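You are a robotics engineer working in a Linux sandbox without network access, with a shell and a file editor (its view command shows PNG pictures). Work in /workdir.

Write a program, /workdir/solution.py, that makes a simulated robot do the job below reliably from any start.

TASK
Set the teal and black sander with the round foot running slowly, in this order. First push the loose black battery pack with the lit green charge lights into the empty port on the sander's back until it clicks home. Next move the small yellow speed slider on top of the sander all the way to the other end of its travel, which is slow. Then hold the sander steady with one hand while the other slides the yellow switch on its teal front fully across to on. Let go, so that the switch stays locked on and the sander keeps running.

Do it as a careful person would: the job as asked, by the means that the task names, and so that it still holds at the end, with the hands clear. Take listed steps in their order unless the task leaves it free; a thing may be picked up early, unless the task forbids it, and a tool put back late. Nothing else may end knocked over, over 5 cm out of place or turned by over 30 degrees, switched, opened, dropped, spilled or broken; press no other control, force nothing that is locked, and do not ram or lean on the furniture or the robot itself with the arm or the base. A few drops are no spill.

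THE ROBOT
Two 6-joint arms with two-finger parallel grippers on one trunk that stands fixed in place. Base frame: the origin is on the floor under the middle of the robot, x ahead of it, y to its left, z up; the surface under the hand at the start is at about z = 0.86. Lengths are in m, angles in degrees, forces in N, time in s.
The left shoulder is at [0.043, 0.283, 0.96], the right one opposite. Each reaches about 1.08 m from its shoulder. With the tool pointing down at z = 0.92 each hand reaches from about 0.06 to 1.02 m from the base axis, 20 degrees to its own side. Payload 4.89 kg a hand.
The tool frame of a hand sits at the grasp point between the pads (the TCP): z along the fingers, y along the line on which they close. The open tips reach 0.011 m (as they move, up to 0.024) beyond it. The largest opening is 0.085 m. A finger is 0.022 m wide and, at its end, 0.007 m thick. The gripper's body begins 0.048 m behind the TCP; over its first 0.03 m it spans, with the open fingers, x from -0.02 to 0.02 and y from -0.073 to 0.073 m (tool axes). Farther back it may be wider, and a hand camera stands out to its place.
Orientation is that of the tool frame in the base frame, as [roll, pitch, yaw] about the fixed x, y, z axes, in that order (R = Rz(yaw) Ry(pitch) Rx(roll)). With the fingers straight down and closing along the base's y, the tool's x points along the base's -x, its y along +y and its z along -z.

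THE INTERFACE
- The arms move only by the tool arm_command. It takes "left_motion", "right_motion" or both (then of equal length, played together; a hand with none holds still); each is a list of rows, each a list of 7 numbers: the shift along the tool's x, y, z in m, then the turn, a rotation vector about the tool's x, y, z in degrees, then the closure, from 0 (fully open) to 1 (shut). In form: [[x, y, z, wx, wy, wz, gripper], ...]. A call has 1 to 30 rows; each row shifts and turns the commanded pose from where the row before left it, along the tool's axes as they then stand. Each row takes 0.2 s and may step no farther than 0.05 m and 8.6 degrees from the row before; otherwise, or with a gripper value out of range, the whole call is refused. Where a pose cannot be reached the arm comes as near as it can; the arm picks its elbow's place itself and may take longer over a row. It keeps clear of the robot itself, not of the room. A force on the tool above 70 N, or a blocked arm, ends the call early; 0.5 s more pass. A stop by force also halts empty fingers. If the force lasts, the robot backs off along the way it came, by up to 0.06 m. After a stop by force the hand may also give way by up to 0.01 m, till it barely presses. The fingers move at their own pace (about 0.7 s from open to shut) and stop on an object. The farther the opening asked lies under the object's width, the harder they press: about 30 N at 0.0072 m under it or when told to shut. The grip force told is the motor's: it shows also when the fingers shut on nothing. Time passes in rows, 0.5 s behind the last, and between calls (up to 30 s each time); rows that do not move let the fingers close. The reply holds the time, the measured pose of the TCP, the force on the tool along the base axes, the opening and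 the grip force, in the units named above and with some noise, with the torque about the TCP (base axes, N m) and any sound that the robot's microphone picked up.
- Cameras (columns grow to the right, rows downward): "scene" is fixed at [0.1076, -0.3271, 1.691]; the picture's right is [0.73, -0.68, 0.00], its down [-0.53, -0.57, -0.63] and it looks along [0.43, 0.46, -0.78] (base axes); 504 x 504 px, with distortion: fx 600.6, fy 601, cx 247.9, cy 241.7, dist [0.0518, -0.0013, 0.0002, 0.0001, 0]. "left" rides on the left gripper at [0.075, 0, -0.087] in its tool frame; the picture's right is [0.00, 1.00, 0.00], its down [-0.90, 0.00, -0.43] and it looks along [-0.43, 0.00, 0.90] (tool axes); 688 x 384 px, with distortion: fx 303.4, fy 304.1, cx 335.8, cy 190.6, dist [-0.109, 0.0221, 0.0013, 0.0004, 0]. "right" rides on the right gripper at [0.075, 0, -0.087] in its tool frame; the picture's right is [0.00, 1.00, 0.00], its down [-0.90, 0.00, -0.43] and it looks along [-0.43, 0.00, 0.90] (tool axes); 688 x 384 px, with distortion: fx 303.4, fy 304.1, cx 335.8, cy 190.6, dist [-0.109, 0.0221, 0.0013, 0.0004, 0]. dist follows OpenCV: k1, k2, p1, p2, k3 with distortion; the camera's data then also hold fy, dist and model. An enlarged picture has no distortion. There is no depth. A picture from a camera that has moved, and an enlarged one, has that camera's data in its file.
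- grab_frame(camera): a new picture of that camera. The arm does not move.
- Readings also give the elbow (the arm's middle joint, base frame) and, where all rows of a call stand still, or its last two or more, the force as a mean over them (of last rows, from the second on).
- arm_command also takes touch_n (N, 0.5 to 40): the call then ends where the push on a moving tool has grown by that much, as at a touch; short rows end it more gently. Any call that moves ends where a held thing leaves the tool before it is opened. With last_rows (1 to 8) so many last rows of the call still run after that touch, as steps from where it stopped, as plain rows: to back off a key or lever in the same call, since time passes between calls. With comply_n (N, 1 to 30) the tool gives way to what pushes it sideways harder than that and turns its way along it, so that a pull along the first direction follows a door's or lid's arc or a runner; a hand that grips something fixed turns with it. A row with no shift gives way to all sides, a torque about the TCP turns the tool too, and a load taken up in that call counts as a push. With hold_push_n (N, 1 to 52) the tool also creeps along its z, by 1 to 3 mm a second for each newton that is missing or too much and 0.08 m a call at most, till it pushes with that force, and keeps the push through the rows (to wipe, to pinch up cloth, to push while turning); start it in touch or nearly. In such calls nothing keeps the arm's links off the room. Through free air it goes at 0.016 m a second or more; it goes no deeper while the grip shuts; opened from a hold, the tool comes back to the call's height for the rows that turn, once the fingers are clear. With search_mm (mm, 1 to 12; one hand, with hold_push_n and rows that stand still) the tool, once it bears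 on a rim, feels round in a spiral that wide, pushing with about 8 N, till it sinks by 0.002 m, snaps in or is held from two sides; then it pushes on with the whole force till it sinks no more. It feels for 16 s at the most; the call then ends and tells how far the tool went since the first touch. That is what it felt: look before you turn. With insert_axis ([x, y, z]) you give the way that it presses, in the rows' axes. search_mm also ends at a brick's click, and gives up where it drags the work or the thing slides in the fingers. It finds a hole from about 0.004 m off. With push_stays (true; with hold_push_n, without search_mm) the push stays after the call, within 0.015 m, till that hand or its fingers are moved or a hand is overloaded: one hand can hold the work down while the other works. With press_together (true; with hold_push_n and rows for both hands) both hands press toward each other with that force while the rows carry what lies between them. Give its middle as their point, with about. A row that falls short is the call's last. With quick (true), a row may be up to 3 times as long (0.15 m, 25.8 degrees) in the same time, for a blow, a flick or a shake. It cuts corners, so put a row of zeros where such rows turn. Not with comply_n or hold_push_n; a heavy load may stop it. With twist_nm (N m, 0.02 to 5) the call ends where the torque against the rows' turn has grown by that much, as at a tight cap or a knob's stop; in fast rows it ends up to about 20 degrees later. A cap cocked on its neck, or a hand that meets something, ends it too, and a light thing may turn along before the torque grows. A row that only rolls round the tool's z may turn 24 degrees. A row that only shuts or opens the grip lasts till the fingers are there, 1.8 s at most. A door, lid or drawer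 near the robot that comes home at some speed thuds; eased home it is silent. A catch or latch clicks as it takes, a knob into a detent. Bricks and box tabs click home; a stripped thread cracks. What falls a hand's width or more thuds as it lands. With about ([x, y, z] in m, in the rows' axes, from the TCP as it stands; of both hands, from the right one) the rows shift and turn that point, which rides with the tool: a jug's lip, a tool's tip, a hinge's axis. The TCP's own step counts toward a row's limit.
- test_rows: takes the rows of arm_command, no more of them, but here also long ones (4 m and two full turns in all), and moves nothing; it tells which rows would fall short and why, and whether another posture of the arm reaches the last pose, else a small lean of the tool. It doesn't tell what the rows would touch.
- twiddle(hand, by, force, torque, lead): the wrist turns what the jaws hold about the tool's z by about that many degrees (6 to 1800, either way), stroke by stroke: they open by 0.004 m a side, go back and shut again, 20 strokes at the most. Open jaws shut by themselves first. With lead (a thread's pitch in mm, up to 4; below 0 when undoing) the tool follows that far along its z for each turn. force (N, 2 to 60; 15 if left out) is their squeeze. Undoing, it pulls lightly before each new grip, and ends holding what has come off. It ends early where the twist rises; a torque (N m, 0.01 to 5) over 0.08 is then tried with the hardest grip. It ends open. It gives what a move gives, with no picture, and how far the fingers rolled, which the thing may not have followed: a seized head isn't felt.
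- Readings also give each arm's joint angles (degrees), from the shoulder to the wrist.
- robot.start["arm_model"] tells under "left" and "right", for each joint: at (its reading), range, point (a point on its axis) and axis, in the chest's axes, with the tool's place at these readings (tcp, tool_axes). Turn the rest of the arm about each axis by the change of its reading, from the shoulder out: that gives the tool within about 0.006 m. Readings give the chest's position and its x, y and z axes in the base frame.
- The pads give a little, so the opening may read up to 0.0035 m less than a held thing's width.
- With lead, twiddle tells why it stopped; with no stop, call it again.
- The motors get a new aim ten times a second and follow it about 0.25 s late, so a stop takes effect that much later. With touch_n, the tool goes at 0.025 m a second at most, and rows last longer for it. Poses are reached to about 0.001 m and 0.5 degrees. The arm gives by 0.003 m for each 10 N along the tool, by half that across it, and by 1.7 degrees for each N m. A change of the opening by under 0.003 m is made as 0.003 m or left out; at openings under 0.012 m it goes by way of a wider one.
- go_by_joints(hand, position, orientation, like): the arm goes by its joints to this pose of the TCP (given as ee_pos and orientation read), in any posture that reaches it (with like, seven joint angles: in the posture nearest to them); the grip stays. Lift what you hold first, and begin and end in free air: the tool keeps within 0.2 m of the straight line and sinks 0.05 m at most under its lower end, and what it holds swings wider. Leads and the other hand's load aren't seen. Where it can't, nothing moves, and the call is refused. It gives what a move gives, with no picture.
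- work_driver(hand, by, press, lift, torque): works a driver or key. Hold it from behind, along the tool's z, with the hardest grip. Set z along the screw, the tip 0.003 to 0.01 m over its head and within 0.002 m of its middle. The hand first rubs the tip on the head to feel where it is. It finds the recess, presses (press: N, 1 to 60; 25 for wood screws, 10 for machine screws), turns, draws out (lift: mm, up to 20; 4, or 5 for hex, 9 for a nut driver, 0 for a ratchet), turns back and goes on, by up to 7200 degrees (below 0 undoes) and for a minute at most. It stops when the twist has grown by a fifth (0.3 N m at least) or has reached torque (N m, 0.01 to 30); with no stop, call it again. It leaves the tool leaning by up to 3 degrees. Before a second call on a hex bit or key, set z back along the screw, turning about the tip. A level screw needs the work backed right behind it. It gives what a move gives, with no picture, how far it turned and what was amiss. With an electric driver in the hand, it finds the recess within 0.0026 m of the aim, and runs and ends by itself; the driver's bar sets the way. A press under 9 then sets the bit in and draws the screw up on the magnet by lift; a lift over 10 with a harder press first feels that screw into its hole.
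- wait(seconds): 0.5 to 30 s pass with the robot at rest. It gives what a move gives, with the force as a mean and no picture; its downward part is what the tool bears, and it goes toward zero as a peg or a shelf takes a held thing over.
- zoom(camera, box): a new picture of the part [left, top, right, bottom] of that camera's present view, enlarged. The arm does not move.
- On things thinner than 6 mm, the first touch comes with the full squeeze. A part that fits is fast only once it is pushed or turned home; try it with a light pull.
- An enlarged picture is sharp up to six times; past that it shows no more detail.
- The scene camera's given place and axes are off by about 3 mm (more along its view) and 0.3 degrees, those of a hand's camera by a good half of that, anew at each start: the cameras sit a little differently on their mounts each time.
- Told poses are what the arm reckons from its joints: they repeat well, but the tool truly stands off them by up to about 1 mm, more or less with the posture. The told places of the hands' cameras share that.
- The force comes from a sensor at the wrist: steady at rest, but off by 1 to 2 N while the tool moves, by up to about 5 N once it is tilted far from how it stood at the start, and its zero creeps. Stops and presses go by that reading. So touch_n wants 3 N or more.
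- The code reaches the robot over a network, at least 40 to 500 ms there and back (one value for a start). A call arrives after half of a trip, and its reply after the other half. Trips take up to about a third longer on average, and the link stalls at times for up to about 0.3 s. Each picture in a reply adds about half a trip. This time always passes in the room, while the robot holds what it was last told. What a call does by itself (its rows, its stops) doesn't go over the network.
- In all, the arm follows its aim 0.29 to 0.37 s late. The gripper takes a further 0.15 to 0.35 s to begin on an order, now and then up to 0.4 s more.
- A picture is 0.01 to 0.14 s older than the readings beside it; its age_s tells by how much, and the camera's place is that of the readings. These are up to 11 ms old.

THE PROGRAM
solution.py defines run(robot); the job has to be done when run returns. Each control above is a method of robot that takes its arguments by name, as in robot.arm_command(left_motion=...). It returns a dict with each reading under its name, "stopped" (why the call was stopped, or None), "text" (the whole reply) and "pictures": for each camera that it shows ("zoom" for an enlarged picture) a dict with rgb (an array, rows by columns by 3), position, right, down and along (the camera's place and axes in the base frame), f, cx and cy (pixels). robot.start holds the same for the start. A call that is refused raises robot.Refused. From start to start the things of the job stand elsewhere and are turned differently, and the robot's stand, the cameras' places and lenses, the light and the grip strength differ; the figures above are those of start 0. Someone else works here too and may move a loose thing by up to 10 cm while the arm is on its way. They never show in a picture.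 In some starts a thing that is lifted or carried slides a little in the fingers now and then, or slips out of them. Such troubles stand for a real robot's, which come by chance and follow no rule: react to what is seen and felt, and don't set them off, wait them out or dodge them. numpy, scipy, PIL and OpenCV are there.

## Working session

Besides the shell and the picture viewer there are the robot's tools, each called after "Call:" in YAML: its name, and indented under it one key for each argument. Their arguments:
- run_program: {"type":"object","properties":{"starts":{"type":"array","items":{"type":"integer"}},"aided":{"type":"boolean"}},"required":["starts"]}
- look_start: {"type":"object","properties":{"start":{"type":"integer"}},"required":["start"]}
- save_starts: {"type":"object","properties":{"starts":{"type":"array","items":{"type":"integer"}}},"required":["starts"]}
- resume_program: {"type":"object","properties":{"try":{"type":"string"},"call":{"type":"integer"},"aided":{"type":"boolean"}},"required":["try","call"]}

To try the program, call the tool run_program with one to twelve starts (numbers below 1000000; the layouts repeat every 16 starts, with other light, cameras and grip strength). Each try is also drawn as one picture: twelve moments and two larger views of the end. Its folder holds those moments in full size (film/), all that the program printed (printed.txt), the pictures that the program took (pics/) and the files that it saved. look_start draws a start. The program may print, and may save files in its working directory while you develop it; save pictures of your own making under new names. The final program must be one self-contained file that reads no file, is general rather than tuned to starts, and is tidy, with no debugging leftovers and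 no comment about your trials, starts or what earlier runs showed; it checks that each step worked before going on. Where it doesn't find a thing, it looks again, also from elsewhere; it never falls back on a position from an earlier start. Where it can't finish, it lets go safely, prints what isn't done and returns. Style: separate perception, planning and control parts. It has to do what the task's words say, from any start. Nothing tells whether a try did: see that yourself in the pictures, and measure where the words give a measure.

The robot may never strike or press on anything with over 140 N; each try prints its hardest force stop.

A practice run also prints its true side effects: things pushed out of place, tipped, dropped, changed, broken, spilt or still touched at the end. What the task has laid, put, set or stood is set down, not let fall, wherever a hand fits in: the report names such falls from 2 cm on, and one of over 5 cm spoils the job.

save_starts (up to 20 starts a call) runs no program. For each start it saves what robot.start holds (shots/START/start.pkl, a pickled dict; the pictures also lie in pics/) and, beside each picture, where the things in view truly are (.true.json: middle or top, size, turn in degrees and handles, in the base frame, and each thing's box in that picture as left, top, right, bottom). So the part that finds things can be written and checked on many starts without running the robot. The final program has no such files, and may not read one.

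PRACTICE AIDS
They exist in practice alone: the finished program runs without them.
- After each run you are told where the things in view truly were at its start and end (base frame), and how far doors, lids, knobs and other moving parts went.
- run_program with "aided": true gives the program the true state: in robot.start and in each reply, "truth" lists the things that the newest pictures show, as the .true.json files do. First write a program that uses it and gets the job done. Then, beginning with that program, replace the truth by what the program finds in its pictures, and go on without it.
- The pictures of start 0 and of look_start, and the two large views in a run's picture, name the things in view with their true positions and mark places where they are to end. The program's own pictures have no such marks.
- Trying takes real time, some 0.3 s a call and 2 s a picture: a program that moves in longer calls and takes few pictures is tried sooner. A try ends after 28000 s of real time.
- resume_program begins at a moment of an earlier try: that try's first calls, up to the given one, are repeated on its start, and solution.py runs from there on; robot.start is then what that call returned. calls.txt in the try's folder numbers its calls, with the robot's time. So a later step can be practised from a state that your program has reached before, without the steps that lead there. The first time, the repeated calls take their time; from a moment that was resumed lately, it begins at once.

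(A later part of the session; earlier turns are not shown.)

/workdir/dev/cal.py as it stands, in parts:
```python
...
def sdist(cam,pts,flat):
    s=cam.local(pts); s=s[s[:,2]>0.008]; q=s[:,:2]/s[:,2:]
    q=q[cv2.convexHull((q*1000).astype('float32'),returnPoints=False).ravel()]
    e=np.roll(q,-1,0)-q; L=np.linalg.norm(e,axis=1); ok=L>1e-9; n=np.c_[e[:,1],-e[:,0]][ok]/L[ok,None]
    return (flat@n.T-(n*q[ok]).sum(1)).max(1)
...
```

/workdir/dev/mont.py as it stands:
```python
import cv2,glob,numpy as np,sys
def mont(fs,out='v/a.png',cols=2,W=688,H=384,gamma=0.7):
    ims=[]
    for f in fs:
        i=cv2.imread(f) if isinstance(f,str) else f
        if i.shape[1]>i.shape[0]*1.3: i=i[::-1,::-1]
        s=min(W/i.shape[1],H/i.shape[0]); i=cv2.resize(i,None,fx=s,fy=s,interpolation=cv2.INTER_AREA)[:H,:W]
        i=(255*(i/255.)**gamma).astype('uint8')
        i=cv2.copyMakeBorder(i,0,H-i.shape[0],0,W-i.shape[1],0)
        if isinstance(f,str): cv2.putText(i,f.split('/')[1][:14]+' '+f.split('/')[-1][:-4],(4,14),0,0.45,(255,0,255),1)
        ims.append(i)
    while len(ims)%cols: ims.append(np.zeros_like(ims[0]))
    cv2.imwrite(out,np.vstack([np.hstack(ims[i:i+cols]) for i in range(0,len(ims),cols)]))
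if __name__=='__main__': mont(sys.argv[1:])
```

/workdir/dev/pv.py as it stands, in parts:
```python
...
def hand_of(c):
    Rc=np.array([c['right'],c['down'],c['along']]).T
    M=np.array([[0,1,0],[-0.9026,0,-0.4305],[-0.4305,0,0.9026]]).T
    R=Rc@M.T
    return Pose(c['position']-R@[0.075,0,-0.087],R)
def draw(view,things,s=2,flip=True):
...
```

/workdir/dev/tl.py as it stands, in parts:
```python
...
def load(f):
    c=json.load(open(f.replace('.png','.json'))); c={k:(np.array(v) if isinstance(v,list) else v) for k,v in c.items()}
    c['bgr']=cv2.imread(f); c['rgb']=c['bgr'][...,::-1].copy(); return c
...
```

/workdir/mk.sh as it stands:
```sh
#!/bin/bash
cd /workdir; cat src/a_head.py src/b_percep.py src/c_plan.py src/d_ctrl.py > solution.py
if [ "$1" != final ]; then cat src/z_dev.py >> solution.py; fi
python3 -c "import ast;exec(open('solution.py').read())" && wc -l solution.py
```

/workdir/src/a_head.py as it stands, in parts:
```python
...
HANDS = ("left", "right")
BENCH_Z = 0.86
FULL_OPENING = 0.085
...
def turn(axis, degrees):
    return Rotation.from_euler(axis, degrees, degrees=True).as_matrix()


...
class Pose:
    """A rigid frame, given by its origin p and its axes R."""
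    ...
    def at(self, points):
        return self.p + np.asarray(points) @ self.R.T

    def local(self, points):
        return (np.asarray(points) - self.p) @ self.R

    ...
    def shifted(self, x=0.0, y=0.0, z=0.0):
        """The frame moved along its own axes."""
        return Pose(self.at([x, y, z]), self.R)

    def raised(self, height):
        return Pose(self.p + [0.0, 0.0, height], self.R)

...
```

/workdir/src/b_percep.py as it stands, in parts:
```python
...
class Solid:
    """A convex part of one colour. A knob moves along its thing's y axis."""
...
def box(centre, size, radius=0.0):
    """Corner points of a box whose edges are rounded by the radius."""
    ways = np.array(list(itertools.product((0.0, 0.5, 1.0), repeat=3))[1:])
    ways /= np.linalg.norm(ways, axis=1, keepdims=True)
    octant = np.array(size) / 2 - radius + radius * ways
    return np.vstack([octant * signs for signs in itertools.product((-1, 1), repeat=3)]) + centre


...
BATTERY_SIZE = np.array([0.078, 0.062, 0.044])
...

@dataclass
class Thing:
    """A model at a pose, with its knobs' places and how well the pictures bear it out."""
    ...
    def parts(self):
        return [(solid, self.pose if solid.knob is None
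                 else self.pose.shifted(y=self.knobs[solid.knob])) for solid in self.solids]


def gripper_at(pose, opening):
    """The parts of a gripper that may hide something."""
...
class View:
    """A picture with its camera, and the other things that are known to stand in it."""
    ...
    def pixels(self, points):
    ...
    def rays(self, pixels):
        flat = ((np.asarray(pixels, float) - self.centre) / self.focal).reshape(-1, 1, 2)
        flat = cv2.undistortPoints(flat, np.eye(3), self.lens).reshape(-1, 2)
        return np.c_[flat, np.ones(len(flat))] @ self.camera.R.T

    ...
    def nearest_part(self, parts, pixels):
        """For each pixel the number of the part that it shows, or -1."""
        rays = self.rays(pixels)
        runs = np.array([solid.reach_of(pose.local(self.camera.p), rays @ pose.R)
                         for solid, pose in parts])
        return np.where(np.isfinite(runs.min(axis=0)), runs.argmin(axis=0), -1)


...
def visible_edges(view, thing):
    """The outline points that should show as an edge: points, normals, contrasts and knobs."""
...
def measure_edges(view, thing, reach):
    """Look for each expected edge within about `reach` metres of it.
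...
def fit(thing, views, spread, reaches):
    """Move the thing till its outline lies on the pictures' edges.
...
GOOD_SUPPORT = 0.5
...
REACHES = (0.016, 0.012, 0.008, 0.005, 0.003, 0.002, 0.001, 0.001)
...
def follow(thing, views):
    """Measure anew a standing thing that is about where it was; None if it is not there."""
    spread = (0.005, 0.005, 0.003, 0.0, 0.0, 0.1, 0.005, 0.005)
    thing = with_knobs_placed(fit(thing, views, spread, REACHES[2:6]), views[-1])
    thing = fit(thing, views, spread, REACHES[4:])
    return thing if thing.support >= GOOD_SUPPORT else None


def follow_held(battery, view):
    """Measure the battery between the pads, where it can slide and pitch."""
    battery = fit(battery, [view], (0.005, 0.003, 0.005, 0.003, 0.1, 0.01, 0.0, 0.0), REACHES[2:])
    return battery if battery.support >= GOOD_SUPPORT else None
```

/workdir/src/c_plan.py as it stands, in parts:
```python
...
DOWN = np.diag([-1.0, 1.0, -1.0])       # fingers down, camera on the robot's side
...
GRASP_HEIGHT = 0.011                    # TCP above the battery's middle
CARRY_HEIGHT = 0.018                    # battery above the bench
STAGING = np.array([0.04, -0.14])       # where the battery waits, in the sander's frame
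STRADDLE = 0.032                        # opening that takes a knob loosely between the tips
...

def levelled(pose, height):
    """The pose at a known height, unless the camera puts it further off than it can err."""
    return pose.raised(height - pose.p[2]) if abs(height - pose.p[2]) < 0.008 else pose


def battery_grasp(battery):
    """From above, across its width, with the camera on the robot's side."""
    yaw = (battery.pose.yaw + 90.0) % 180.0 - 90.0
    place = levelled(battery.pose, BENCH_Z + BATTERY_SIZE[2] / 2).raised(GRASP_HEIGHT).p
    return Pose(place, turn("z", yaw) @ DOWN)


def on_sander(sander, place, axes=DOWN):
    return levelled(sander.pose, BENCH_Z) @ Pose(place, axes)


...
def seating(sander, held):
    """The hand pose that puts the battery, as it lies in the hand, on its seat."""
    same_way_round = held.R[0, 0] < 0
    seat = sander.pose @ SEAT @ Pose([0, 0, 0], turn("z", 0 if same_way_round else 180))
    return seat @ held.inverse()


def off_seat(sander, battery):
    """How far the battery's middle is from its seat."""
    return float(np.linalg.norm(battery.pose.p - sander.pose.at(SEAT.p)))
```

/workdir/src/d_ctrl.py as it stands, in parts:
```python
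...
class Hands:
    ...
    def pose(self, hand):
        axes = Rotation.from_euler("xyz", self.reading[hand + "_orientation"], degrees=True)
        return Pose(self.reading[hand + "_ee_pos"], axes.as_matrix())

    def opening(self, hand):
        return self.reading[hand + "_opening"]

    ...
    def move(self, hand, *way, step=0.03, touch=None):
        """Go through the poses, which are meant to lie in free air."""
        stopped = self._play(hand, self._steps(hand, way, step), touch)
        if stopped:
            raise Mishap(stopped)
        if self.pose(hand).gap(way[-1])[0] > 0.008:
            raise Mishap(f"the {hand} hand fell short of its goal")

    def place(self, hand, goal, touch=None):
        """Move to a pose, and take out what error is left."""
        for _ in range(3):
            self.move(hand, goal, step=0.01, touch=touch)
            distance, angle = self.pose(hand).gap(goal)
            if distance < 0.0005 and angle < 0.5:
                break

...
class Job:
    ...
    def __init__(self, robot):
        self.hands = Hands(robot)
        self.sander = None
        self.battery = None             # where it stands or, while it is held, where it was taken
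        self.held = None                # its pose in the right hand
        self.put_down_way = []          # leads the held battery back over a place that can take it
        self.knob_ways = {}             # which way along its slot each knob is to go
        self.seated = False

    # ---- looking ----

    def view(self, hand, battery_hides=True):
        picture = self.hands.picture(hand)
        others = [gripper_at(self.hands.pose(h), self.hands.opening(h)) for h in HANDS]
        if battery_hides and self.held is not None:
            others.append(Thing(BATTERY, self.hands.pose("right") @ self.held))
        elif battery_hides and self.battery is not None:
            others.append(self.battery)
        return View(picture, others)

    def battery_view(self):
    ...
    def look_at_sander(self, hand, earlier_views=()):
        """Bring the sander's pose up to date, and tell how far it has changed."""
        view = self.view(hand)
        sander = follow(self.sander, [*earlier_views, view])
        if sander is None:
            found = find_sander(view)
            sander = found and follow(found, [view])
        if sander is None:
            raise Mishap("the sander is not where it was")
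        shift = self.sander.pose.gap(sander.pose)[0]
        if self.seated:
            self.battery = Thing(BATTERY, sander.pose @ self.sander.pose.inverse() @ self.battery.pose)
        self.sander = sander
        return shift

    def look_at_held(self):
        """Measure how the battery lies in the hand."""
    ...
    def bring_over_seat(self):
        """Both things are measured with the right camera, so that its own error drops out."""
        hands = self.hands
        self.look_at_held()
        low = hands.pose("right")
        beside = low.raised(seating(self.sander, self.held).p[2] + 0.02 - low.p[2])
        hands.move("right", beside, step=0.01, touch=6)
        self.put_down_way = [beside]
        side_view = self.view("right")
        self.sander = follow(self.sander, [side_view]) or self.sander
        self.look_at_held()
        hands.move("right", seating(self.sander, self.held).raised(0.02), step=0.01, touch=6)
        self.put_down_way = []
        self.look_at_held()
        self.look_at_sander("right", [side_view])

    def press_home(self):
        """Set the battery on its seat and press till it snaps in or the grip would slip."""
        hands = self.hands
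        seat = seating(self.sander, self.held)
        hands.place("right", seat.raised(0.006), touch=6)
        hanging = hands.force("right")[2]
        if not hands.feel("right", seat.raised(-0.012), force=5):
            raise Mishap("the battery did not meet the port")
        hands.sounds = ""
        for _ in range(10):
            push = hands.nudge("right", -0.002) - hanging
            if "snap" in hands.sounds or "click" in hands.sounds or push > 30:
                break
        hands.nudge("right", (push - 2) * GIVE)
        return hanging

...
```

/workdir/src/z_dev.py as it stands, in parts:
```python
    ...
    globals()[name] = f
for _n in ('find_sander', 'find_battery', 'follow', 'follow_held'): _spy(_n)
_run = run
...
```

```bash
cd /workdir; head -75 runs/015_start14/printed.txt | cut -c1-230; python3 dev/mont.py $(ls runs/015_start14/pics/*.png | grep -v 000_ | head -8)
```

```text
  1    2.6 let_go/move                                      l [0.4494, 0.3198, 1.1707] [180.0, 0.1, -179.9] F[-0.1, -0.5, -0.1] o0.0851  
  2    4.2 let_go/set_opening                               l [0.4495, 0.3198, 1.1706] [180.0, 0.1, -179.9] F[0.5, -0.8, 0.1] o0.0851  
  3    6.7 let_go/move                                      r [0.4993, -0.12, 1.1699] [-180.0, 0.0, -180.0] F[0.9, 0.1, -0.0] o0.0851  
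  4    8.2 let_go/set_opening                               r [0.4994, -0.1201, 1.1699] [-180.0, 0.0, -180.0] F[1.3, -0.2, 0.0] o0.0851  
  5   10.2 survey/move                                      r [0.54, -0.0494, 1.17] [-180.0, 0.0, -180.0] F[1.1, -0.2, 0.1] o0.0851  
  6  PICTURE right survey/view  TRUE  disc [0.62, 0.0, 0.861] 90.0 t180 sander [0.653, 0.0, 0.929] -90.0 t0 pack [0.4, 0.0, 0.882] 90.0 t0 slider 0.014 switch 0.0
        find_sander S [0.6205, -0.0003, 0.8603] yaw 0.14 tilt [-0.0, 0.0] k [-6.5, 7.3] (True, True) sup 0.89
        find_battery B [0.3999, 0.0004, 0.8813] yaw -0.57 tilt [-0.0, 0.0] k [0.0, 0.0] (False, False) sup 0.83
  7   15.3 seat_battery/pick_battery/move                   r [0.4002, 0.0006, 0.9532] [-180.0, 0.2, 179.5] F[1.4, 0.0, -0.5] o0.0851  
  8  PICTURE right pick_battery/battery_view/view  TRUE  disc [0.62, 0.0, 0.861] 90.0 t180 sander [0.653, 0.0, 0.929] -90.0 t0 pack [0.4, 0.0, 0.882] 90.0 t0 slider 0.014 switch 0.0
        follow B [0.3992, -0.0004, 0.883] yaw -0.00 tilt [0.0, 0.0] k [0.0, 0.0] (False, False) sup 0.72
  9   19.8 seat_battery/pick_battery/move                   r [0.3988, -0.0009, 0.8937] [-179.9, 0.2, -180.0] F[0.6, -0.4, 0.0] o0.0851  
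 10   21.9 seat_battery/pick_battery/set_opening            r [0.3992, -0.0015, 0.8941] [180.0, 0.0, -180.0] F[0.7, -0.6, 0.3] o0.0619  
 11  PICTURE right look_at_held/battery_view/view  TRUE  disc [0.62, 0.0, 0.861] 90.0 t180 sander [0.653, 0.0, 0.929] -90.0 t0 pack [0.4, -0.002, 0.882] 90.0 t0 slider 0.014 switch 0.0
        follow_held B [0.3994, -0.0017, 0.8833] yaw 0.01 tilt [-0.1, 0.0] k [0.0, 0.0] (False, False) sup 0.74
 12   24.6 seat_battery/carry_to_staging/move               r [0.399, -0.002, 0.9114] [180.0, 0.0, -180.0] F[1.3, -0.2, -3.9] o0.0619  
 13  PICTURE left carry_to_staging/look_at_sander/view  TRUE  disc [0.62, 0.0, 0.861] 90.0 t180 sander [0.653, 0.0, 0.929] -90.0 t0 pack [0.4, -0.002, 0.899] 90.0 t0 slider 0.014 switch 0.0
        follow S [0.617, -0.0051, 0.8634] yaw 0.07 tilt [-0.0, 0.0] k [-7.0, 7.1] (False, True) sup 0.86
 14   37.1 seat_battery/carry_to_staging/move               r [0.5918, -0.1634, 0.9104] [180.0, 0.0, -180.0] F[1.4, -0.3, -4.4] o0.0619  
 15   41.2 seat_battery/carry_to_staging/move               r [0.6558, -0.144, 0.9103] [180.0, 0.0, -180.0] F[1.0, -0.4, -3.7] o0.0619  
 16   44.9 hold_from_front/line_up/move                     l [0.4862, -0.0052, 1.0599] [-180.0, 34.6, -179.9] F[-0.4, -1.3, -1.0] o0.0851  
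 17  PICTURE left line_up/look_at_sander/view  TRUE  disc [0.62, 0.0, 0.861] 90.0 t180 sander [0.653, 0.0, 0.929] -90.0 t0 pack [0.657, -0.144, 0.898] 90.0 t0 slider 0.014 switch 0.0
        follow S [0.6148, -0.0019, 0.8618] yaw 0.00 tilt [-0.0, -0.0] k [-7.0, 7.6] (True, True) sup 0.82
 18   47.6 hold_from_front/line_up/move                     l [0.5339, -0.0018, 1.0191] [-179.7, 60.1, -179.9] F[-0.4, -0.6, -1.4] o0.0851  
 19  PICTURE left line_up/look_at_sander/view  TRUE  disc [0.62, 0.0, 0.861] 90.0 t180 sander [0.653, 0.0, 0.929] -90.0 t0 pack [0.657, -0.144, 0.898] 90.0 t0 slider 0.014 switch 0.0
        follow S [0.6126, -0.0014, 0.8599] yaw -1.09 tilt [-0.0, 0.0] k [-6.7, 6.4] (True, True) sup 0.69
 20   52.3 hold_from_front/take_hold/move                   l [0.593, -0.0007, 0.9842] [-179.8, 60.1, 179.1] F[-0.4, -1.2, -2.0] o0.0851  
 21   54.2 hold_from_front/take_hold/set_opening            l [0.5929, -0.0002, 0.9844] [-179.7, 60.1, 179.4] F[-1.0, 1.3, -2.2] o0.07  
 22  PICTURE right look_at_held/battery_view/view  TRUE  disc [0.62, 0.0, 0.861] 90.0 t180 sander [0.653, 0.0, 0.929] -90.0 t0 pack [0.657, -0.144, 0.898] 90.0 t0 slider 0.014 switch 0.0
        follow_held B [0.6561, -0.1441, 0.8994] yaw -0.04 tilt [-0.1, 0.0] k [0.0, 0.0] (False, False) sup 0.79
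 23   58.2 seat_battery/bring_over_seat/move                r [0.6559, -0.144, 0.9655] [180.0, 0.0, -180.0] F[1.0, -0.5, -3.9] o0.0619  
 24  PICTURE right seat_battery/bring_over_seat/view  TRUE  disc [0.62, 0.0, 0.861] 90.0 t180 sander [0.653, 0.0, 0.929] -90.0 t0 pack [0.657, -0.144, 0.953] 90.0 t0 slider 0.014 switch 0.0
        follow S [0.6195, -0.0004, 0.8607] yaw 0.70 tilt [-0.0, 0.0] k [-6.7, 6.4] (False, False) sup 0.75
 25  PICTURE right look_at_held/battery_view/view  TRUE  disc [0.62, 0.0, 0.861] 90.0 t180 sander [0.653, 0.0, 0.929] -90.0 t0 pack [0.657, -0.144, 0.953] 90.0 t0 slider 0.014 switch 0.0
        follow_held B [0.6564, -0.1442, 0.9543] yaw 0.01 tilt [-0.1, 0.0] k [0.0, 0.0] (False, False) sup 0.91
 26   63.8 seat_battery/bring_over_seat/move                r [0.6819, -0.0659, 0.9645] [180.0, -0.1, -179.6] F[1.6, 0.3, -4.3] o0.0619  stopped in row 10 (right hand): the force on the tool changed by as much as was asked; the
While pushing the battery home: stopped in row 10 (right hand): the force on the tool changed by as much as was asked; the commanded pose now lies on the row's line, as far along as the tool got
 27   68.5 let_go/put_battery_down/move                     r [0.6563, -0.1441, 0.9647] [180.0, -0.1, 179.9] F[0.7, -0.6, -3.9] o0.0619  
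 28   73.3 let_go/put_battery_down/feel                     r [0.6562, -0.1447, 0.8959] [180.0, -0.1, 179.9] F[1.6, 0.1, -2.5] o0.0619  stopped in row 20 (right hand): the force on the tool changed by as much as was asked; the
 29   75.2 let_go/withdraw/set_opening                      r [0.6562, -0.1448, 0.8958] [180.0, -0.1, 179.9] F[1.3, 0.3, 0.8] o0.0851  
 30   79.2 let_go/withdraw/move                             r [0.6562, -0.1446, 1.081] [180.0, -0.1, 179.9] F[0.9, -0.9, -0.1] o0.0851  
 31   81.1 let_go/withdraw/set_opening                      l [0.5936, 0.0002, 0.9843] [-179.6, 60.1, 179.8] F[-0.6, -1.8, -2.1] o0.0851  
 32   83.7 let_go/withdraw/move                             l [0.5249, 0.0011, 1.0243] [-179.6, 60.1, 179.8] F[-0.3, -0.8, -2.7] o0.0851  
 33   88.0 let_go/move                                      l [0.4493, 0.3197, 1.1704] [179.9, 0.1, 179.8] F[-0.5, 0.1, 0.7] o0.0851  
 34   89.5 let_go/set_opening                               l [0.4494, 0.3196, 1.1704] [179.8, 0.1, 179.8] F[0.2, -0.5, 0.4] o0.0851  
 35   92.3 let_go/move                                      r [0.5001, -0.1202, 1.1701] [180.0, -0.1, 179.9] F[0.6, -0.7, 0.0] o0.0851  
 36   93.8 let_go/set_opening                               r [0.5002, -0.1203, 1.17] [180.0, -0.1, 179.9] F[0.9, -0.6, 0.0] o0.0851  
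 37   95.8 survey/move                                      r [0.5397, -0.0496, 1.1701] [180.0, 0.2, -179.6] F[1.4, -0.2, 0.3] o0.0851  
 38  PICTURE right survey/view  TRUE  disc [0.621, 0.0, 0.861] 90.0 t180 sander [0.654, 0.0, 0.929] -90.0 t0 pack [0.657, -0.145, 0.884] 90.0 t0 slider 0.014 switch 0.0
        find_sander S [0.621, -0.0007, 0.8606] yaw 0.51 tilt [-0.0, 0.0] k [-6.5, 7.3] (True, True) sup 0.90
        find_battery B [0.6576, -0.1451, 0.8844] yaw -0.16 tilt [0.0, 0.0] k [0.0, 0.0] (False, False) sup 0.81
 39  101.4 seat_battery/pick_battery/move                   r [0.6569, -0.1462, 0.9525] [179.9, -0.1, 179.8] F[1.1, -0.5, 0.2] o0.0851  
 40  PICTURE right pick_battery/battery_view/view  TRUE  disc [0.621, 0.0, 0.861] 90.0 t180 sander [0.654, 0.0, 0.929] -90.0 t0 pack [0.657, -0.145, 0.884] 90.0 t0 slider 0.014 switch 0.0
        follow B [0.6566, -0.1448, 0.8848] yaw -0.13 tilt [0.0, 0.0] k [0.0, 0.0] (False, False) sup 0.83
 41  105.6 seat_battery/pick_battery/move                   r [0.6567, -0.1448, 0.8928] [180.0, -0.1, 179.8] F[0.4, -0.5, 0.8] o0.0851  
 42  108.4 seat_battery/pick_battery/set_opening            r [0.6566, -0.145, 0.8929] [180.0, -0.2, 179.8] F[0.0, -0.5, 1.4] o0.0619  
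 43  PICTURE right look_at_held/battery_view/view  TRUE  disc [0.621, 0.0, 0.861] 90.0 t180 sander [0.654, 0.0, 0.929] -90.0 t0 pack [0.657, -0.145, 0.884] 90.0 t0 slider 0.014 switch 0.0
        follow_held B [0.6566, -0.1451, 0.885] yaw -0.05 tilt [0.0, -0.0] k [0.0, 0.0] (False, False) sup 0.73
 44  111.1 seat_battery/carry_to_staging/move               r [0.6568, -0.1447, 0.9109] [180.0, -0.2, 179.8] F[1.5, -0.6, -4.2] o0.0619  
 45  PICTURE left carry_to_staging/look_at_sander/view  TRUE  disc [0.621, 0.0, 0.861] 90.0 t180 sander [0.654, 0.0, 0.929] -90.0 t0 pack [0.657, -0.145, 0.901] 90.0 t0 slider 0.014 switch 0.0
        follow S [0.6172, -0.0056, 0.8631] yaw 0.12 tilt [-0.0, 0.0] k [-6.0, 6.9] (False, True) sup 0.82
 46  113.1 seat_battery/carry_to_staging/move               r [0.6575, -0.1456, 0.9105] [-179.6, 0.1, -179.7] F[1.2, -0.4, -4.1] o0.0619  
 47  116.9 hold_from_front/line_up/move                     l [0.488, -0.0054, 1.0606] [-179.8, 34.6, -179.6] F[-0.6, -1.7, -0.8] o0.0851  
 48  PICTURE left line_up/look_at_sander/view  TRUE  disc [0.621, 0.0, 0.861] 90.0 t180 sander [0.654, 0.0, 0.929] -90.0 t0 pack [0.658, -0.145, 0.901] 90.0 t1 slider 0.014 switch 0.0
        follow S [0.6155, -0.002, 0.8617] yaw 0.02 tilt [-0.0, 0.0] k [-6.4, 7.3] (True, True) sup 0.81
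 49  119.6 hold_from_front/line_up/move                     l [0.5352, -0.0022, 1.0188] [-179.8, 60.5, -179.8] F[-0.9, -0.8, -0.9] o0.0851  
 50  PICTURE left line_up/look_at_sander/view  TRUE  disc [0.621, 0.0, 0.861] 90.0 t180 sander [0.654, 0.0, 0.929] -90.0 t0 pack [0.658, -0.146, 0.901] 90.0 t1 slider 0.014 switch 0.0
        follow S [0.6133, -0.0017, 0.86] yaw -1.04 tilt [-0.0, 0.0] k [-6.9, 6.2] (True, True) sup 0.67
 51  124.2 hold_from_front/take_hold/move                   l [0.5927, -0.0011, 0.9845] [180.0, 59.9, 179.2] F[-0.9, -1.4, -2.2] o0.0851  
 52  126.2 hold_from_front/take_hold/set_opening            l [0.5929, -0.0004, 0.9847] [-179.9, 60.0, 179.3] F[0.0, 0.6, -1.7] o0.0704  
 53  PICTURE right look_at_held/battery_view/view  TRUE  disc [0.621, -0.001, 0.861] 90.0 t180 sander [0.654, -0.001, 0.929] -90.0 t0 pack [0.658, -0.146, 0.901] 90.0 t1 slider 0.014 switch 0.0
        follow_held B [0.6574, -0.1458, 0.9028] yaw 0.51 tilt [0.3, -0.4] k [0.0, 0.0] (False, False) sup 0.78
 54  130.1 seat_battery/bring_over_seat/move                r [0.6576, -0.1454, 0.9613] [-179.6, 0.1, -179.7] F[1.0, -0.3, -4.2] o0.0619  
 55  PICTURE right seat_battery/bring_over_seat/view  TRUE  disc [0.621, -0.001, 0.861] 90.0 t180 sander [0.654, -0.001, 0.929] -90.0 t0 pack [0.658, -0.145, 0.952] 90.0 t1 slider 0.014 switch 0.0
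        follow S [0.6203, -0.0006, 0.8606] yaw 0.83 tilt [-0.0, 0.0] k [-6.9, 6.2] (False, False) sup 0.79
```

View /workdir/v/a.png

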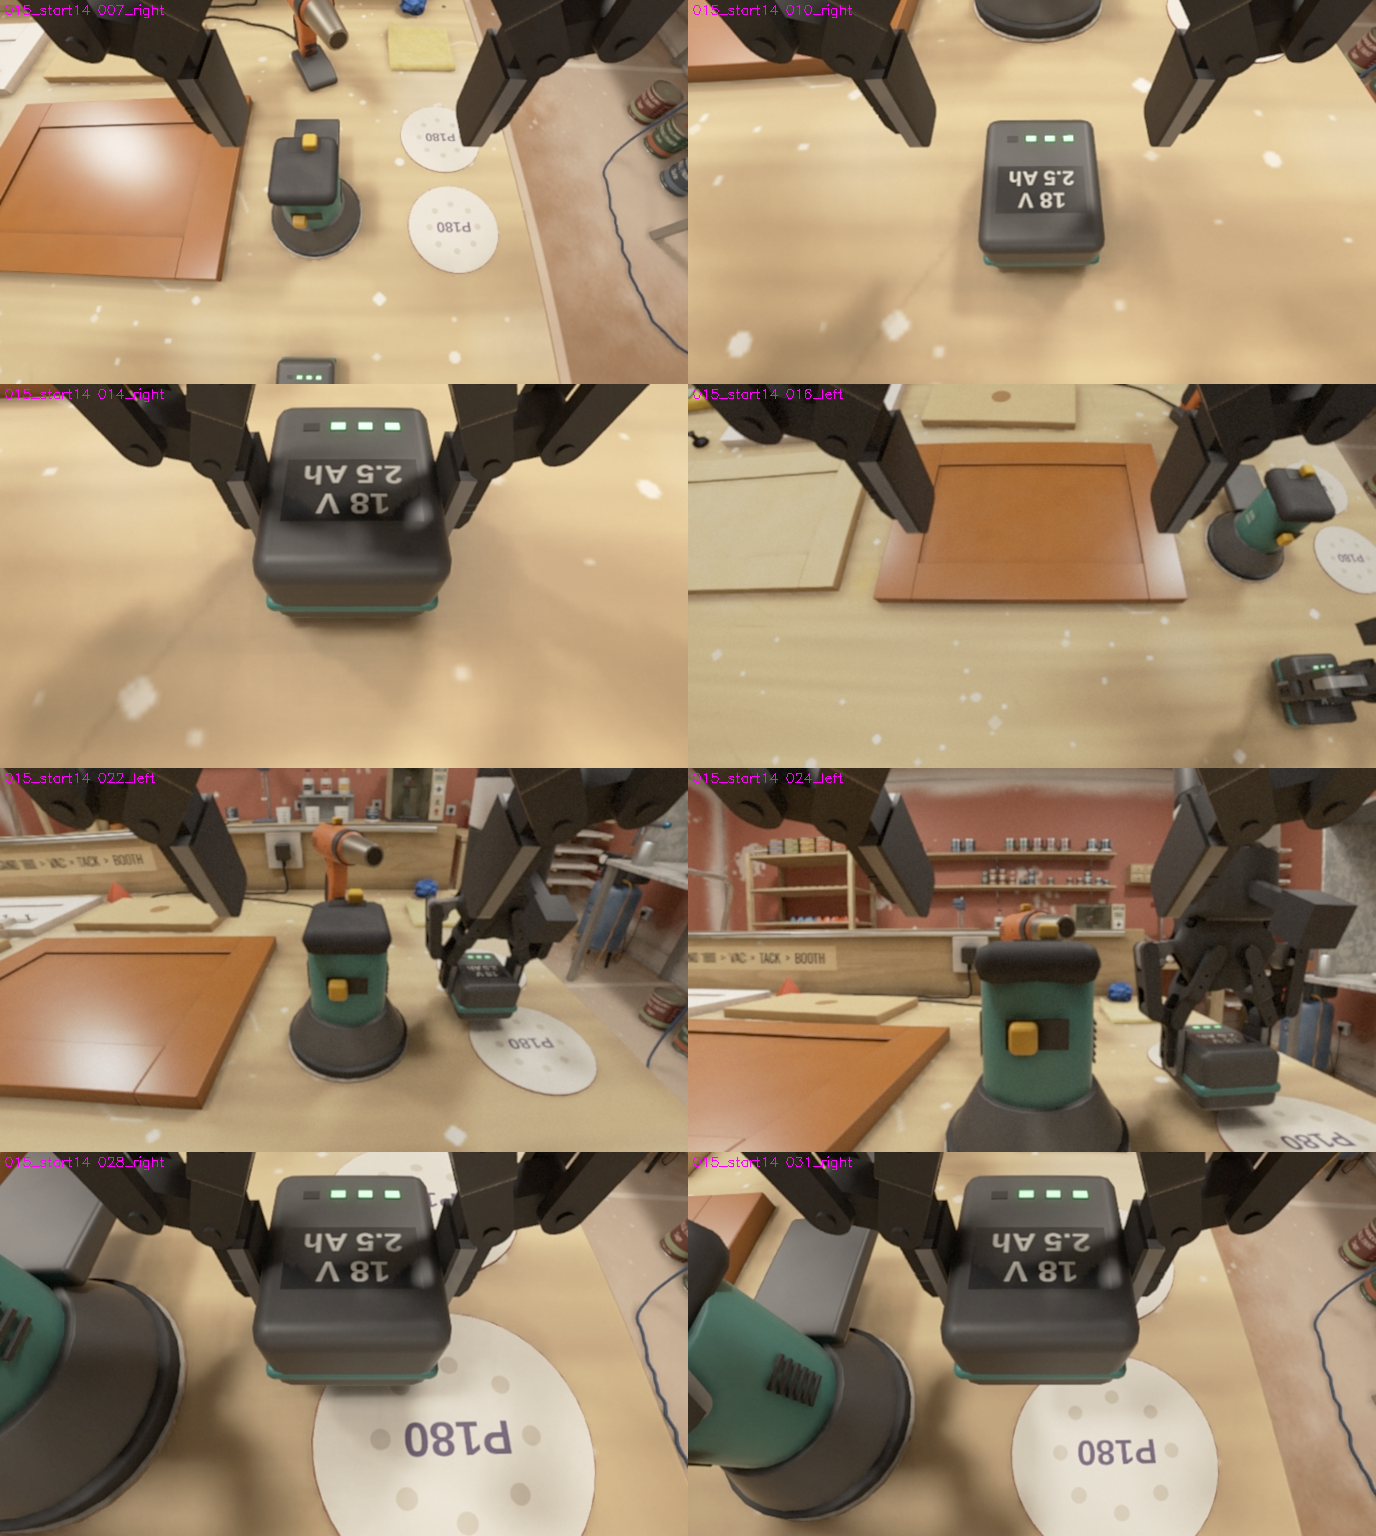

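```bash
cd /workdir; python3 - <<'E'
import cv2,numpy as np
a=cv2.imread('runs/002_start15/pics/002_zoom.png')[::-1,::-1][:130,:170]
b=cv2.imread('shots/3/pics/000_left.png')[::-1,::-1][:170,60:290]
c=cv2.imread('runs/015_start14/pics/010_right.png')[::-1,::-1][:170,60:290]
f=lambda i,h:(255*(cv2.resize(i,None,fx=h/i.shape[0],fy=h/i.shape[0],interpolation=cv2.INTER_CUBIC)/255.)**0.55).astype('uint8')
cv2.imwrite('v/a.png',np.vstack([np.hstack([f(a,520),f(b,520)])[:,:1380],np.hstack([f(c,520),f(cv2.imread('runs/015_start14/pics/014_right.png')[::-1,::-1][:170,60:290],520)])[:,:1380]]))
E
```

```text
(no output)
```

View /workdir/v/a.png

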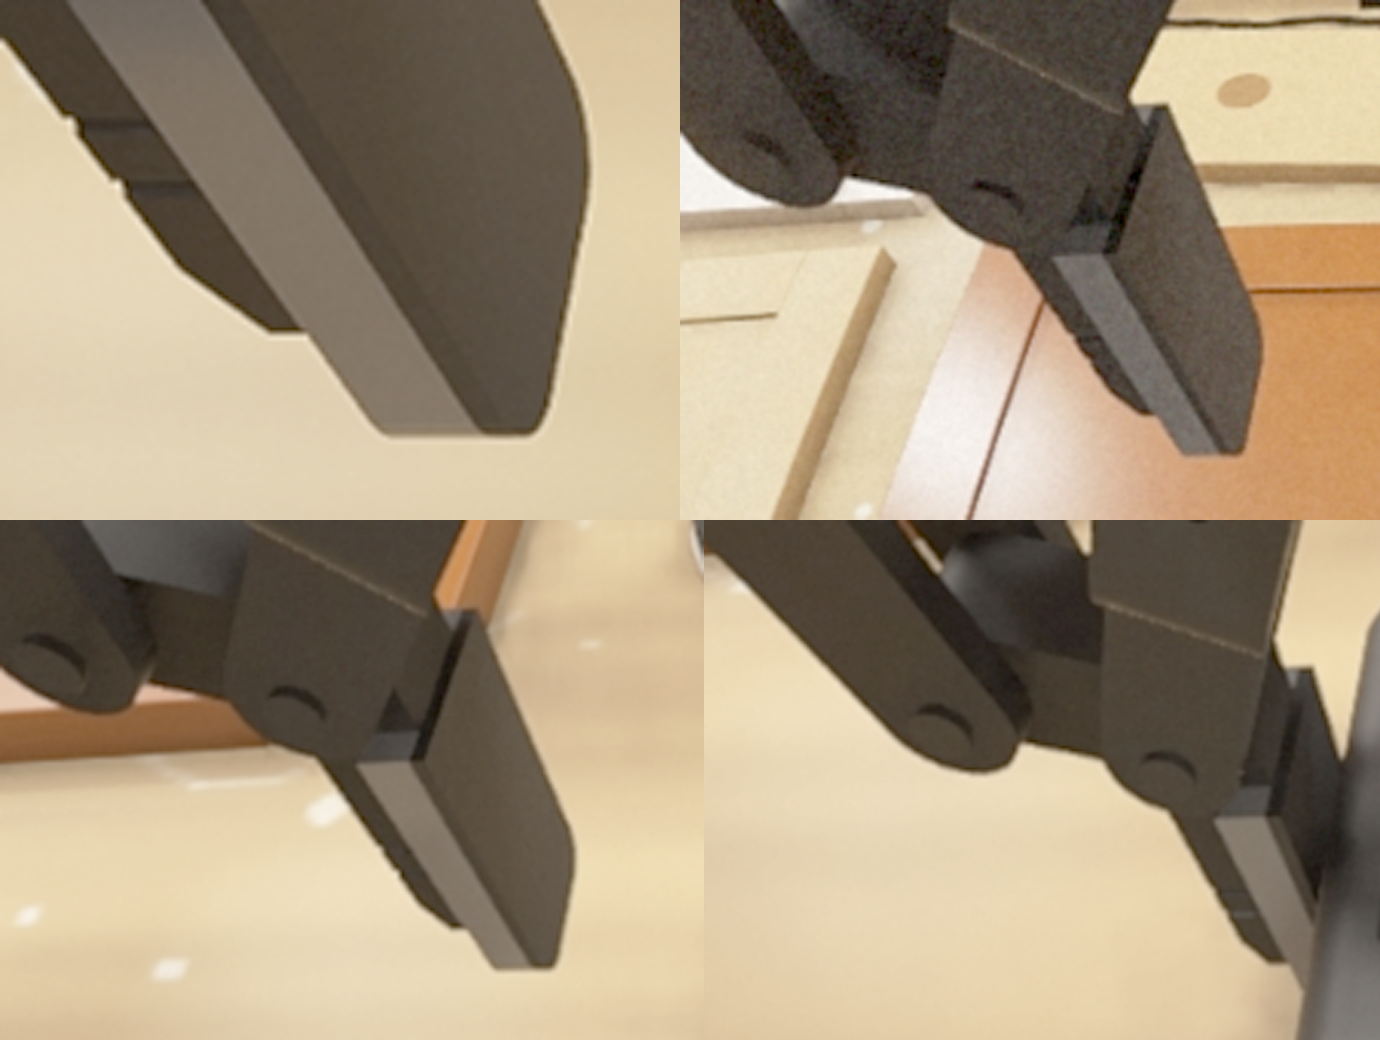

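```bash
cd /workdir; python3 - <<'E'
s=open('src/b_percep.py').read()
s=s.replace('''@dataclass
class Thing:''','''def fingertip(side):
    """The pad of a wide-open finger in the tool's frame, and the link behind it."""
    outline = box([0.0, 0.0, -0.018], [0.022, 0.01, 0.0584], 0.004)[:, ::2]
    pad = [(x, side * y, max(z, -0.0262)) for x, z in outline for y in (0.0425, 0.0492)]
    return [Solid("black", np.array(pad)),
            Solid("hidden", box([0.0, side * 0.053, -0.018], [0.017, 0.008, 0.054])),
            Solid("hidden", box([0.0, side * 0.058, -0.045], [0.038, 0.030, 0.030]))]


FINGERTIPS = fingertip(-1) + fingertip(1)


@dataclass
class Thing:''')
open('src/b_percep.py','w').write(s)
E
cat > dev/t4.py <<'E'
from cal import *
import json,pickle,glob
def pads(d):
    g=type('o',(),d); out=[]
    o=box([0,0,g.tip-0.03],[g.wd,2*g.r+1e-4,0.06],g.r)[:,::2]
    for side in (-1,1): out.append(np.array([(x,side*y,max(z,g.z0)) for x,z in o for y in (g.y0,g.y0+g.t)]))
    return out
D=dict(tip=.0112,wd=.022,r=.004,z0=-.0262,y0=.0425,t=.0067)
data=[]
for i in range(16):
    d=pickle.load(open(f'shots/{i}/start.pkl','rb'))
    for h in HANDS:
        c=d['pictures'][h]; data.append((f'{i}{h[0]}',View(c),hand_of(c),d[h+'_opening']))
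for it in range(4):
    P=pads(D); sol=list(FINGERTIPS); sol[0]=Solid('black',P[0]); sol[3]=Solid('black',P[1])
    obs=[]
    for n,v,h,o in data:
        t=fit(Thing(sol,h),[v],[.003,.003,.003,0,0,0,0,0],REACHES[3:])
        Q,nn,_,_=visible_edges(v,t); r,g,c,k=measure_edges(v,t,0.0007); px=v.pixels(Q); own=v.nearest_part(t.parts(),px-.7*nn)
        fl=(v.rays(px+g[:,None]*nn)@v.camera.R)[:,:2]; obs.append((v,h,t,[fl[c&(own==j)] for j in (0,3)]))
    keys=['wd','r','z0','t','tip','y0']
    def res(x):
        P=pads({**D,**dict(zip(keys,x[:6]))}); out=[]
        for n,(v,h,t,fl) in enumerate(obs):
            for j in (0,1): out.append(sdist(v.camera,h.shifted(*x[6+3*n:9+3*n]).at(P[j]),fl[j])*303)
        return np.r_[np.concatenate(out),x[6:]/.003*.5,(x[5]-.0425)/.0001,(x[4]-.0112)/.0001]
    x0=np.r_[[D[k] for k in keys],np.concatenate([h.local(t.pose.p) for v,h,t,fl in obs])]
    r=least_squares(res,x0,loss='cauchy',f_scale=.6,x_scale=1e-3,diff_step=None,max_nfev=4)
    D.update(zip(keys,r.x[:6])); print({k:round(v*1e3,2) for k,v in D.items()},np.median(abs(r.fun)))
E=r.x[6:].reshape(-1,3)
M=np.array([[0,1,0],[-0.9026,0,-0.4305],[-0.4305,0,0.9026]]).T
for (n,v,h,o),e,ob in zip(data,E,obs): print(n,o,np.round(-e@M*1e3,2),round(ob[2].support,2))
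print('mean',np.round((-E@M).mean(0)*1e3,2),'sd',np.round((E@M).std(0)*1e3,2))
cv2.imwrite('v/a.png',np.vstack([draw(obs[k][0],[obs[k][2]],2)[:360] for k in (3,6,9)]))
E
time python3 dev/t4.py
```

```text
{'tip': np.float64(11.21), 'wd': np.float64(21.41), 'r': np.float64(4.37), 'z0': np.float64(-25.93), 'y0': np.float64(42.42), 't': np.float64(5.88)} 0.13195849463085907
{'tip': np.float64(11.18), 'wd': np.float64(22.0), 'r': np.float64(4.93), 'z0': np.float64(-26.54), 'y0': np.float64(43.12), 't': np.float64(7.21)} 0.10633333089252886
{'tip': np.float64(11.18), 'wd': np.float64(22.0), 'r': np.float64(4.93), 'z0': np.float64(-26.54), 'y0': np.float64(43.12), 't': np.float64(7.21)} 0.11074160818392109
{'tip': np.float64(11.18), 'wd': np.float64(22.0), 'r': np.float64(4.93), 'z0': np.float64(-26.54), 'y0': np.float64(43.12), 't': np.float64(7.21)} 0.11074160818392109
0l 0.085 [ 0.37 -1.7   2.55] 0.77
0r 0.085 [ 0.19 -0.44 -1.64] 0.78
1l 0.0851 [ 0.92  0.8  -0.36] 0.87
1r 0.0851 [ 0.1   0.56 -3.42] 0.86
2l 0.0853 [ 0.32 -0.54 -4.72] 0.7
2r 0.0853 [-1.09 -1.28 -6.34] 0.67
3l 0.0853 [ 0.36  0.13 -2.03] 0.79
3r 0.0853 [-0.4   1.19 -4.34] 0.89
4l 0.0852 [ 2.13 -3.21  2.38] 0.85
4r 0.0852 [-0.32  1.34  0.63] 0.72
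5l 0.0853 [-0.48  0.53 -1.2 ] 0.83
5r 0.0853 [ 0.15 -0.58 -2.22] 0.89
6l 0.0851 [0.47 1.55 2.23] 0.79
6r 0.0851 [ 0.42 -0.43 -2.7 ] 0.89
7l 0.0851 [ 1.28  1.79 -4.19] 0.87
7r 0.0851 [-0.44  1.18 -2.78] 0.83
8l 0.0851 [-1.81 -0.24 -1.31] 0.83
8r 0.0851 [ 0.28 -1.26 -2.58] 0.89
9l 0.0852 [-0.05  0.04 -2.65] 0.77
9r 0.0852 [ 3.09 -0.08 -3.  ] 0.85
10l 0.0852 [ 0.94 -0.62 -3.05] 0.8
10r 0.0852 [ 0.63  1.35 -3.02] 0.88
11l 0.0852 [ 0.8   0.29 -1.45] 0.87
11r 0.0852 [ 0.88 -1.19  2.7 ] 0.9
12l 0.0853 [-0.1   1.79 -3.71] 0.83
12r 0.0853 [ 0.94 -0.72 -3.42] 0.7
13l 0.0851 [ 0.1   0.49 -0.93] 0.82
13r 0.0851 [ 0.24  1.02 -0.15] 0.7
14l 0.0851 [1.17 1.34 5.13] 0.84
14r 0.0851 [ 0.12 -0.33  0.21] 0.89
15l 0.0853 [-0.67  0.37 -2.75] 0.86
15r 0.0853 [0.29 0.97 0.18] 0.77
mean [ 0.34  0.13 -1.5 ] sd [0.88 1.12 2.48]
real	0m9.176s
user	0m9.758s
sys	0m0.238s
```

View /workdir/v/a.png

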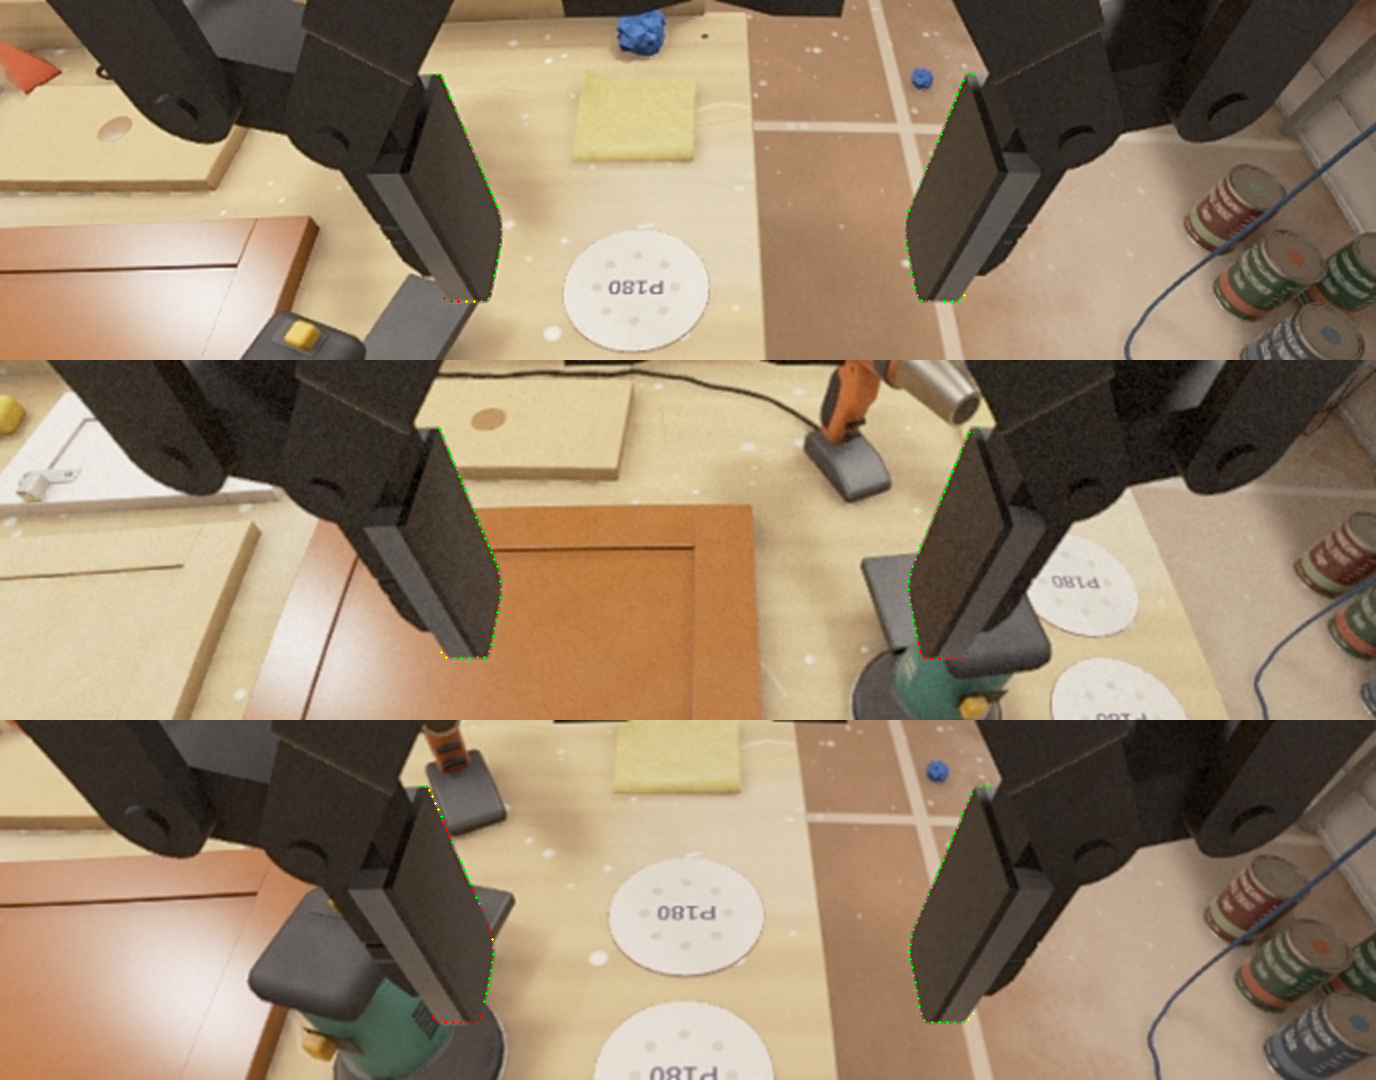

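```bash
cd /workdir; sed -i 's|(x\[5\]-.0425)/.0001,(x\[4\]-.0112)/.0001\]|x[6:].reshape(-1,3).mean(0)/.00002]|; s|max_nfev=4|max_nfev=12|' dev/t4.py; python3 dev/t4.py | egrep "tip|mean|^1[45]"
```

```text
{'tip': np.float64(11.38), 'wd': np.float64(21.76), 'r': np.float64(4.78), 'z0': np.float64(-25.86), 'y0': np.float64(42.59), 't': np.float64(6.5)} 0.10836954148903341
{'tip': np.float64(11.81), 'wd': np.float64(21.88), 'r': np.float64(4.88), 'z0': np.float64(-25.63), 'y0': np.float64(42.83), 't': np.float64(6.54)} 0.1034845518661043
{'tip': np.float64(11.92), 'wd': np.float64(21.89), 'r': np.float64(4.9), 'z0': np.float64(-25.53), 'y0': np.float64(42.83), 't': np.float64(6.53)} 0.10200838309320304
{'tip': np.float64(11.91), 'wd': np.float64(21.88), 'r': np.float64(4.88), 'z0': np.float64(-25.53), 'y0': np.float64(42.83), 't': np.float64(6.53)} 0.10314486621136543
14l 0.0851 [1.16 1.21 6.64] 0.84
14r 0.0851 [ 0.1  -0.46  1.74] 0.9
15l 0.0853 [-0.66  0.24 -1.24] 0.86
15r 0.0853 [0.32 0.83 1.72] 0.77
mean [0.34 0.   0.  ] sd [0.87 1.13 2.5 ]
```

```bash
cd /workdir; python3 - <<'E'
s=open('src/b_percep.py').read()
s=s.replace('''    outline = box([0.0, 0.0, -0.018], [0.022, 0.01, 0.0584], 0.004)[:, ::2]
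    pad = [(x, side * y, max(z, -0.0262)) for x, z in outline for y in (0.0425, 0.0492)]
''','''    face = box([0.0, 0.0, -0.0184], [0.0218, 0.01, 0.06], 0.0048)[:, ::2]
    pad = [(x, side * y, max(z, -0.0257)) for x, z in face for y in (0.0427, 0.0492)]
''')
s=s.replace('''def follow_held(''','''def fingertips_seen(view, tool):
    """Where the camera sees its own open fingertips. How far that is off is its mount's error."""
    return fit(Thing(FINGERTIPS, tool), [view], (0.003, 0.003, 0.003, 0, 0, 0, 0, 0), REACHES[3:])


def follow_held(''')
open('src/b_percep.py','w').write(s)
s=open('src/c_plan.py').read()
a=s.index("def levelled"); b=s.index("def battery_grasp")
s=s[:a]+s[b:]
s=s.replace('''    place = levelled(battery.pose, BENCH_Z + BATTERY_SIZE[2] / 2).raised(GRASP_HEIGHT).p
    return Pose(place, turn("z", yaw) @ DOWN)''','''    return Pose(battery.pose.p, turn("z", yaw) @ DOWN).raised(GRASP_HEIGHT)''')
s=s.replace("levelled(sander.pose, BENCH_Z) @","sander.pose @")
s=s.replace("STAGING = np.array([0.04, -0.14])","STAGING = np.array([0.06, -0.135])")
open('src/c_plan.py','w').write(s)
s=open('src/d_ctrl.py').read()
a=s.index("    def view(self"); b=s.index("        if battery_hides and self.held")
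s=s[:a]+'''    def view(self, hand, battery_hides=True):
        picture, tool = self.hands.picture(hand), self.hands.pose(hand)
        if self.hands.opening(hand) > FULL_OPENING - 0.001 and self.mount_support[hand] < 0.85:
            tips = fingertips_seen(View(picture), tool)
            if tips.support > self.mount_support[hand]:
                self.mount_support[hand], self.mount_error[hand] = tips.support, tool.local(tips.pose.p)
        picture = dict(picture, position=picture["position"] - tool.R @ self.mount_error[hand])
        others = [gripper_at(self.hands.pose(h), self.hands.opening(h)) for h in HANDS]
'''+s[b:]
s=s.replace('''        self.seated = False

''','''        self.seated = False
        self.mount_error = {hand: np.zeros(3) for hand in HANDS}
        self.mount_support = {hand: GOOD_SUPPORT for hand in HANDS}

''')
a=s.index("        low = hands.pose(\"right\")\n"); b=s.index("        self.put_down_way = []\n        self.look_at_held()\n        self.look_at_sander(\"right\", [side_view])")
s=s[:a]+'''        beside = beside_seat(self.sander, self.held)
        hands.move("right", beside, step=0.01, touch=6)
        self.put_down_way = [beside]
        side_view = self.view("right")
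        self.sander = follow(self.sander, [side_view]) or self.sander
        self.look_at_held()
        hands.move("right", beside_seat(self.sander, self.held), seating(self.sander, self.held).raised(HOVER),
                   step=0.01, touch=6)
'''+s[b:]
s=s.replace("for _ in range(10):\n        try:","for _ in range(3):\n        try:")
open('src/d_ctrl.py','w').write(s)
s=open('src/c_plan.py').read()
s=s.replace('''def off_seat(''','''def beside_seat(sander, held):
    """From here the battery goes straight sideways till it is over its seat."""
    over = seating(sander, held).raised(HOVER)
    return Pose(over.p + sander.pose.R @ [0.002, -0.12, 0.0], over.R)


def off_seat(''').replace('''STAGING =''','''HOVER = 0.02                            # battery above its seat
STAGING =''')
open('src/c_plan.py','w').write(s)
s=open('src/z_dev.py').read()
s=s.replace("'follow_held'): _spy","'follow_held', 'fingertips_seen'): _spy")
open('src/z_dev.py','w').write(s)
E
./mk.sh
```

```text
964 solution.py
```

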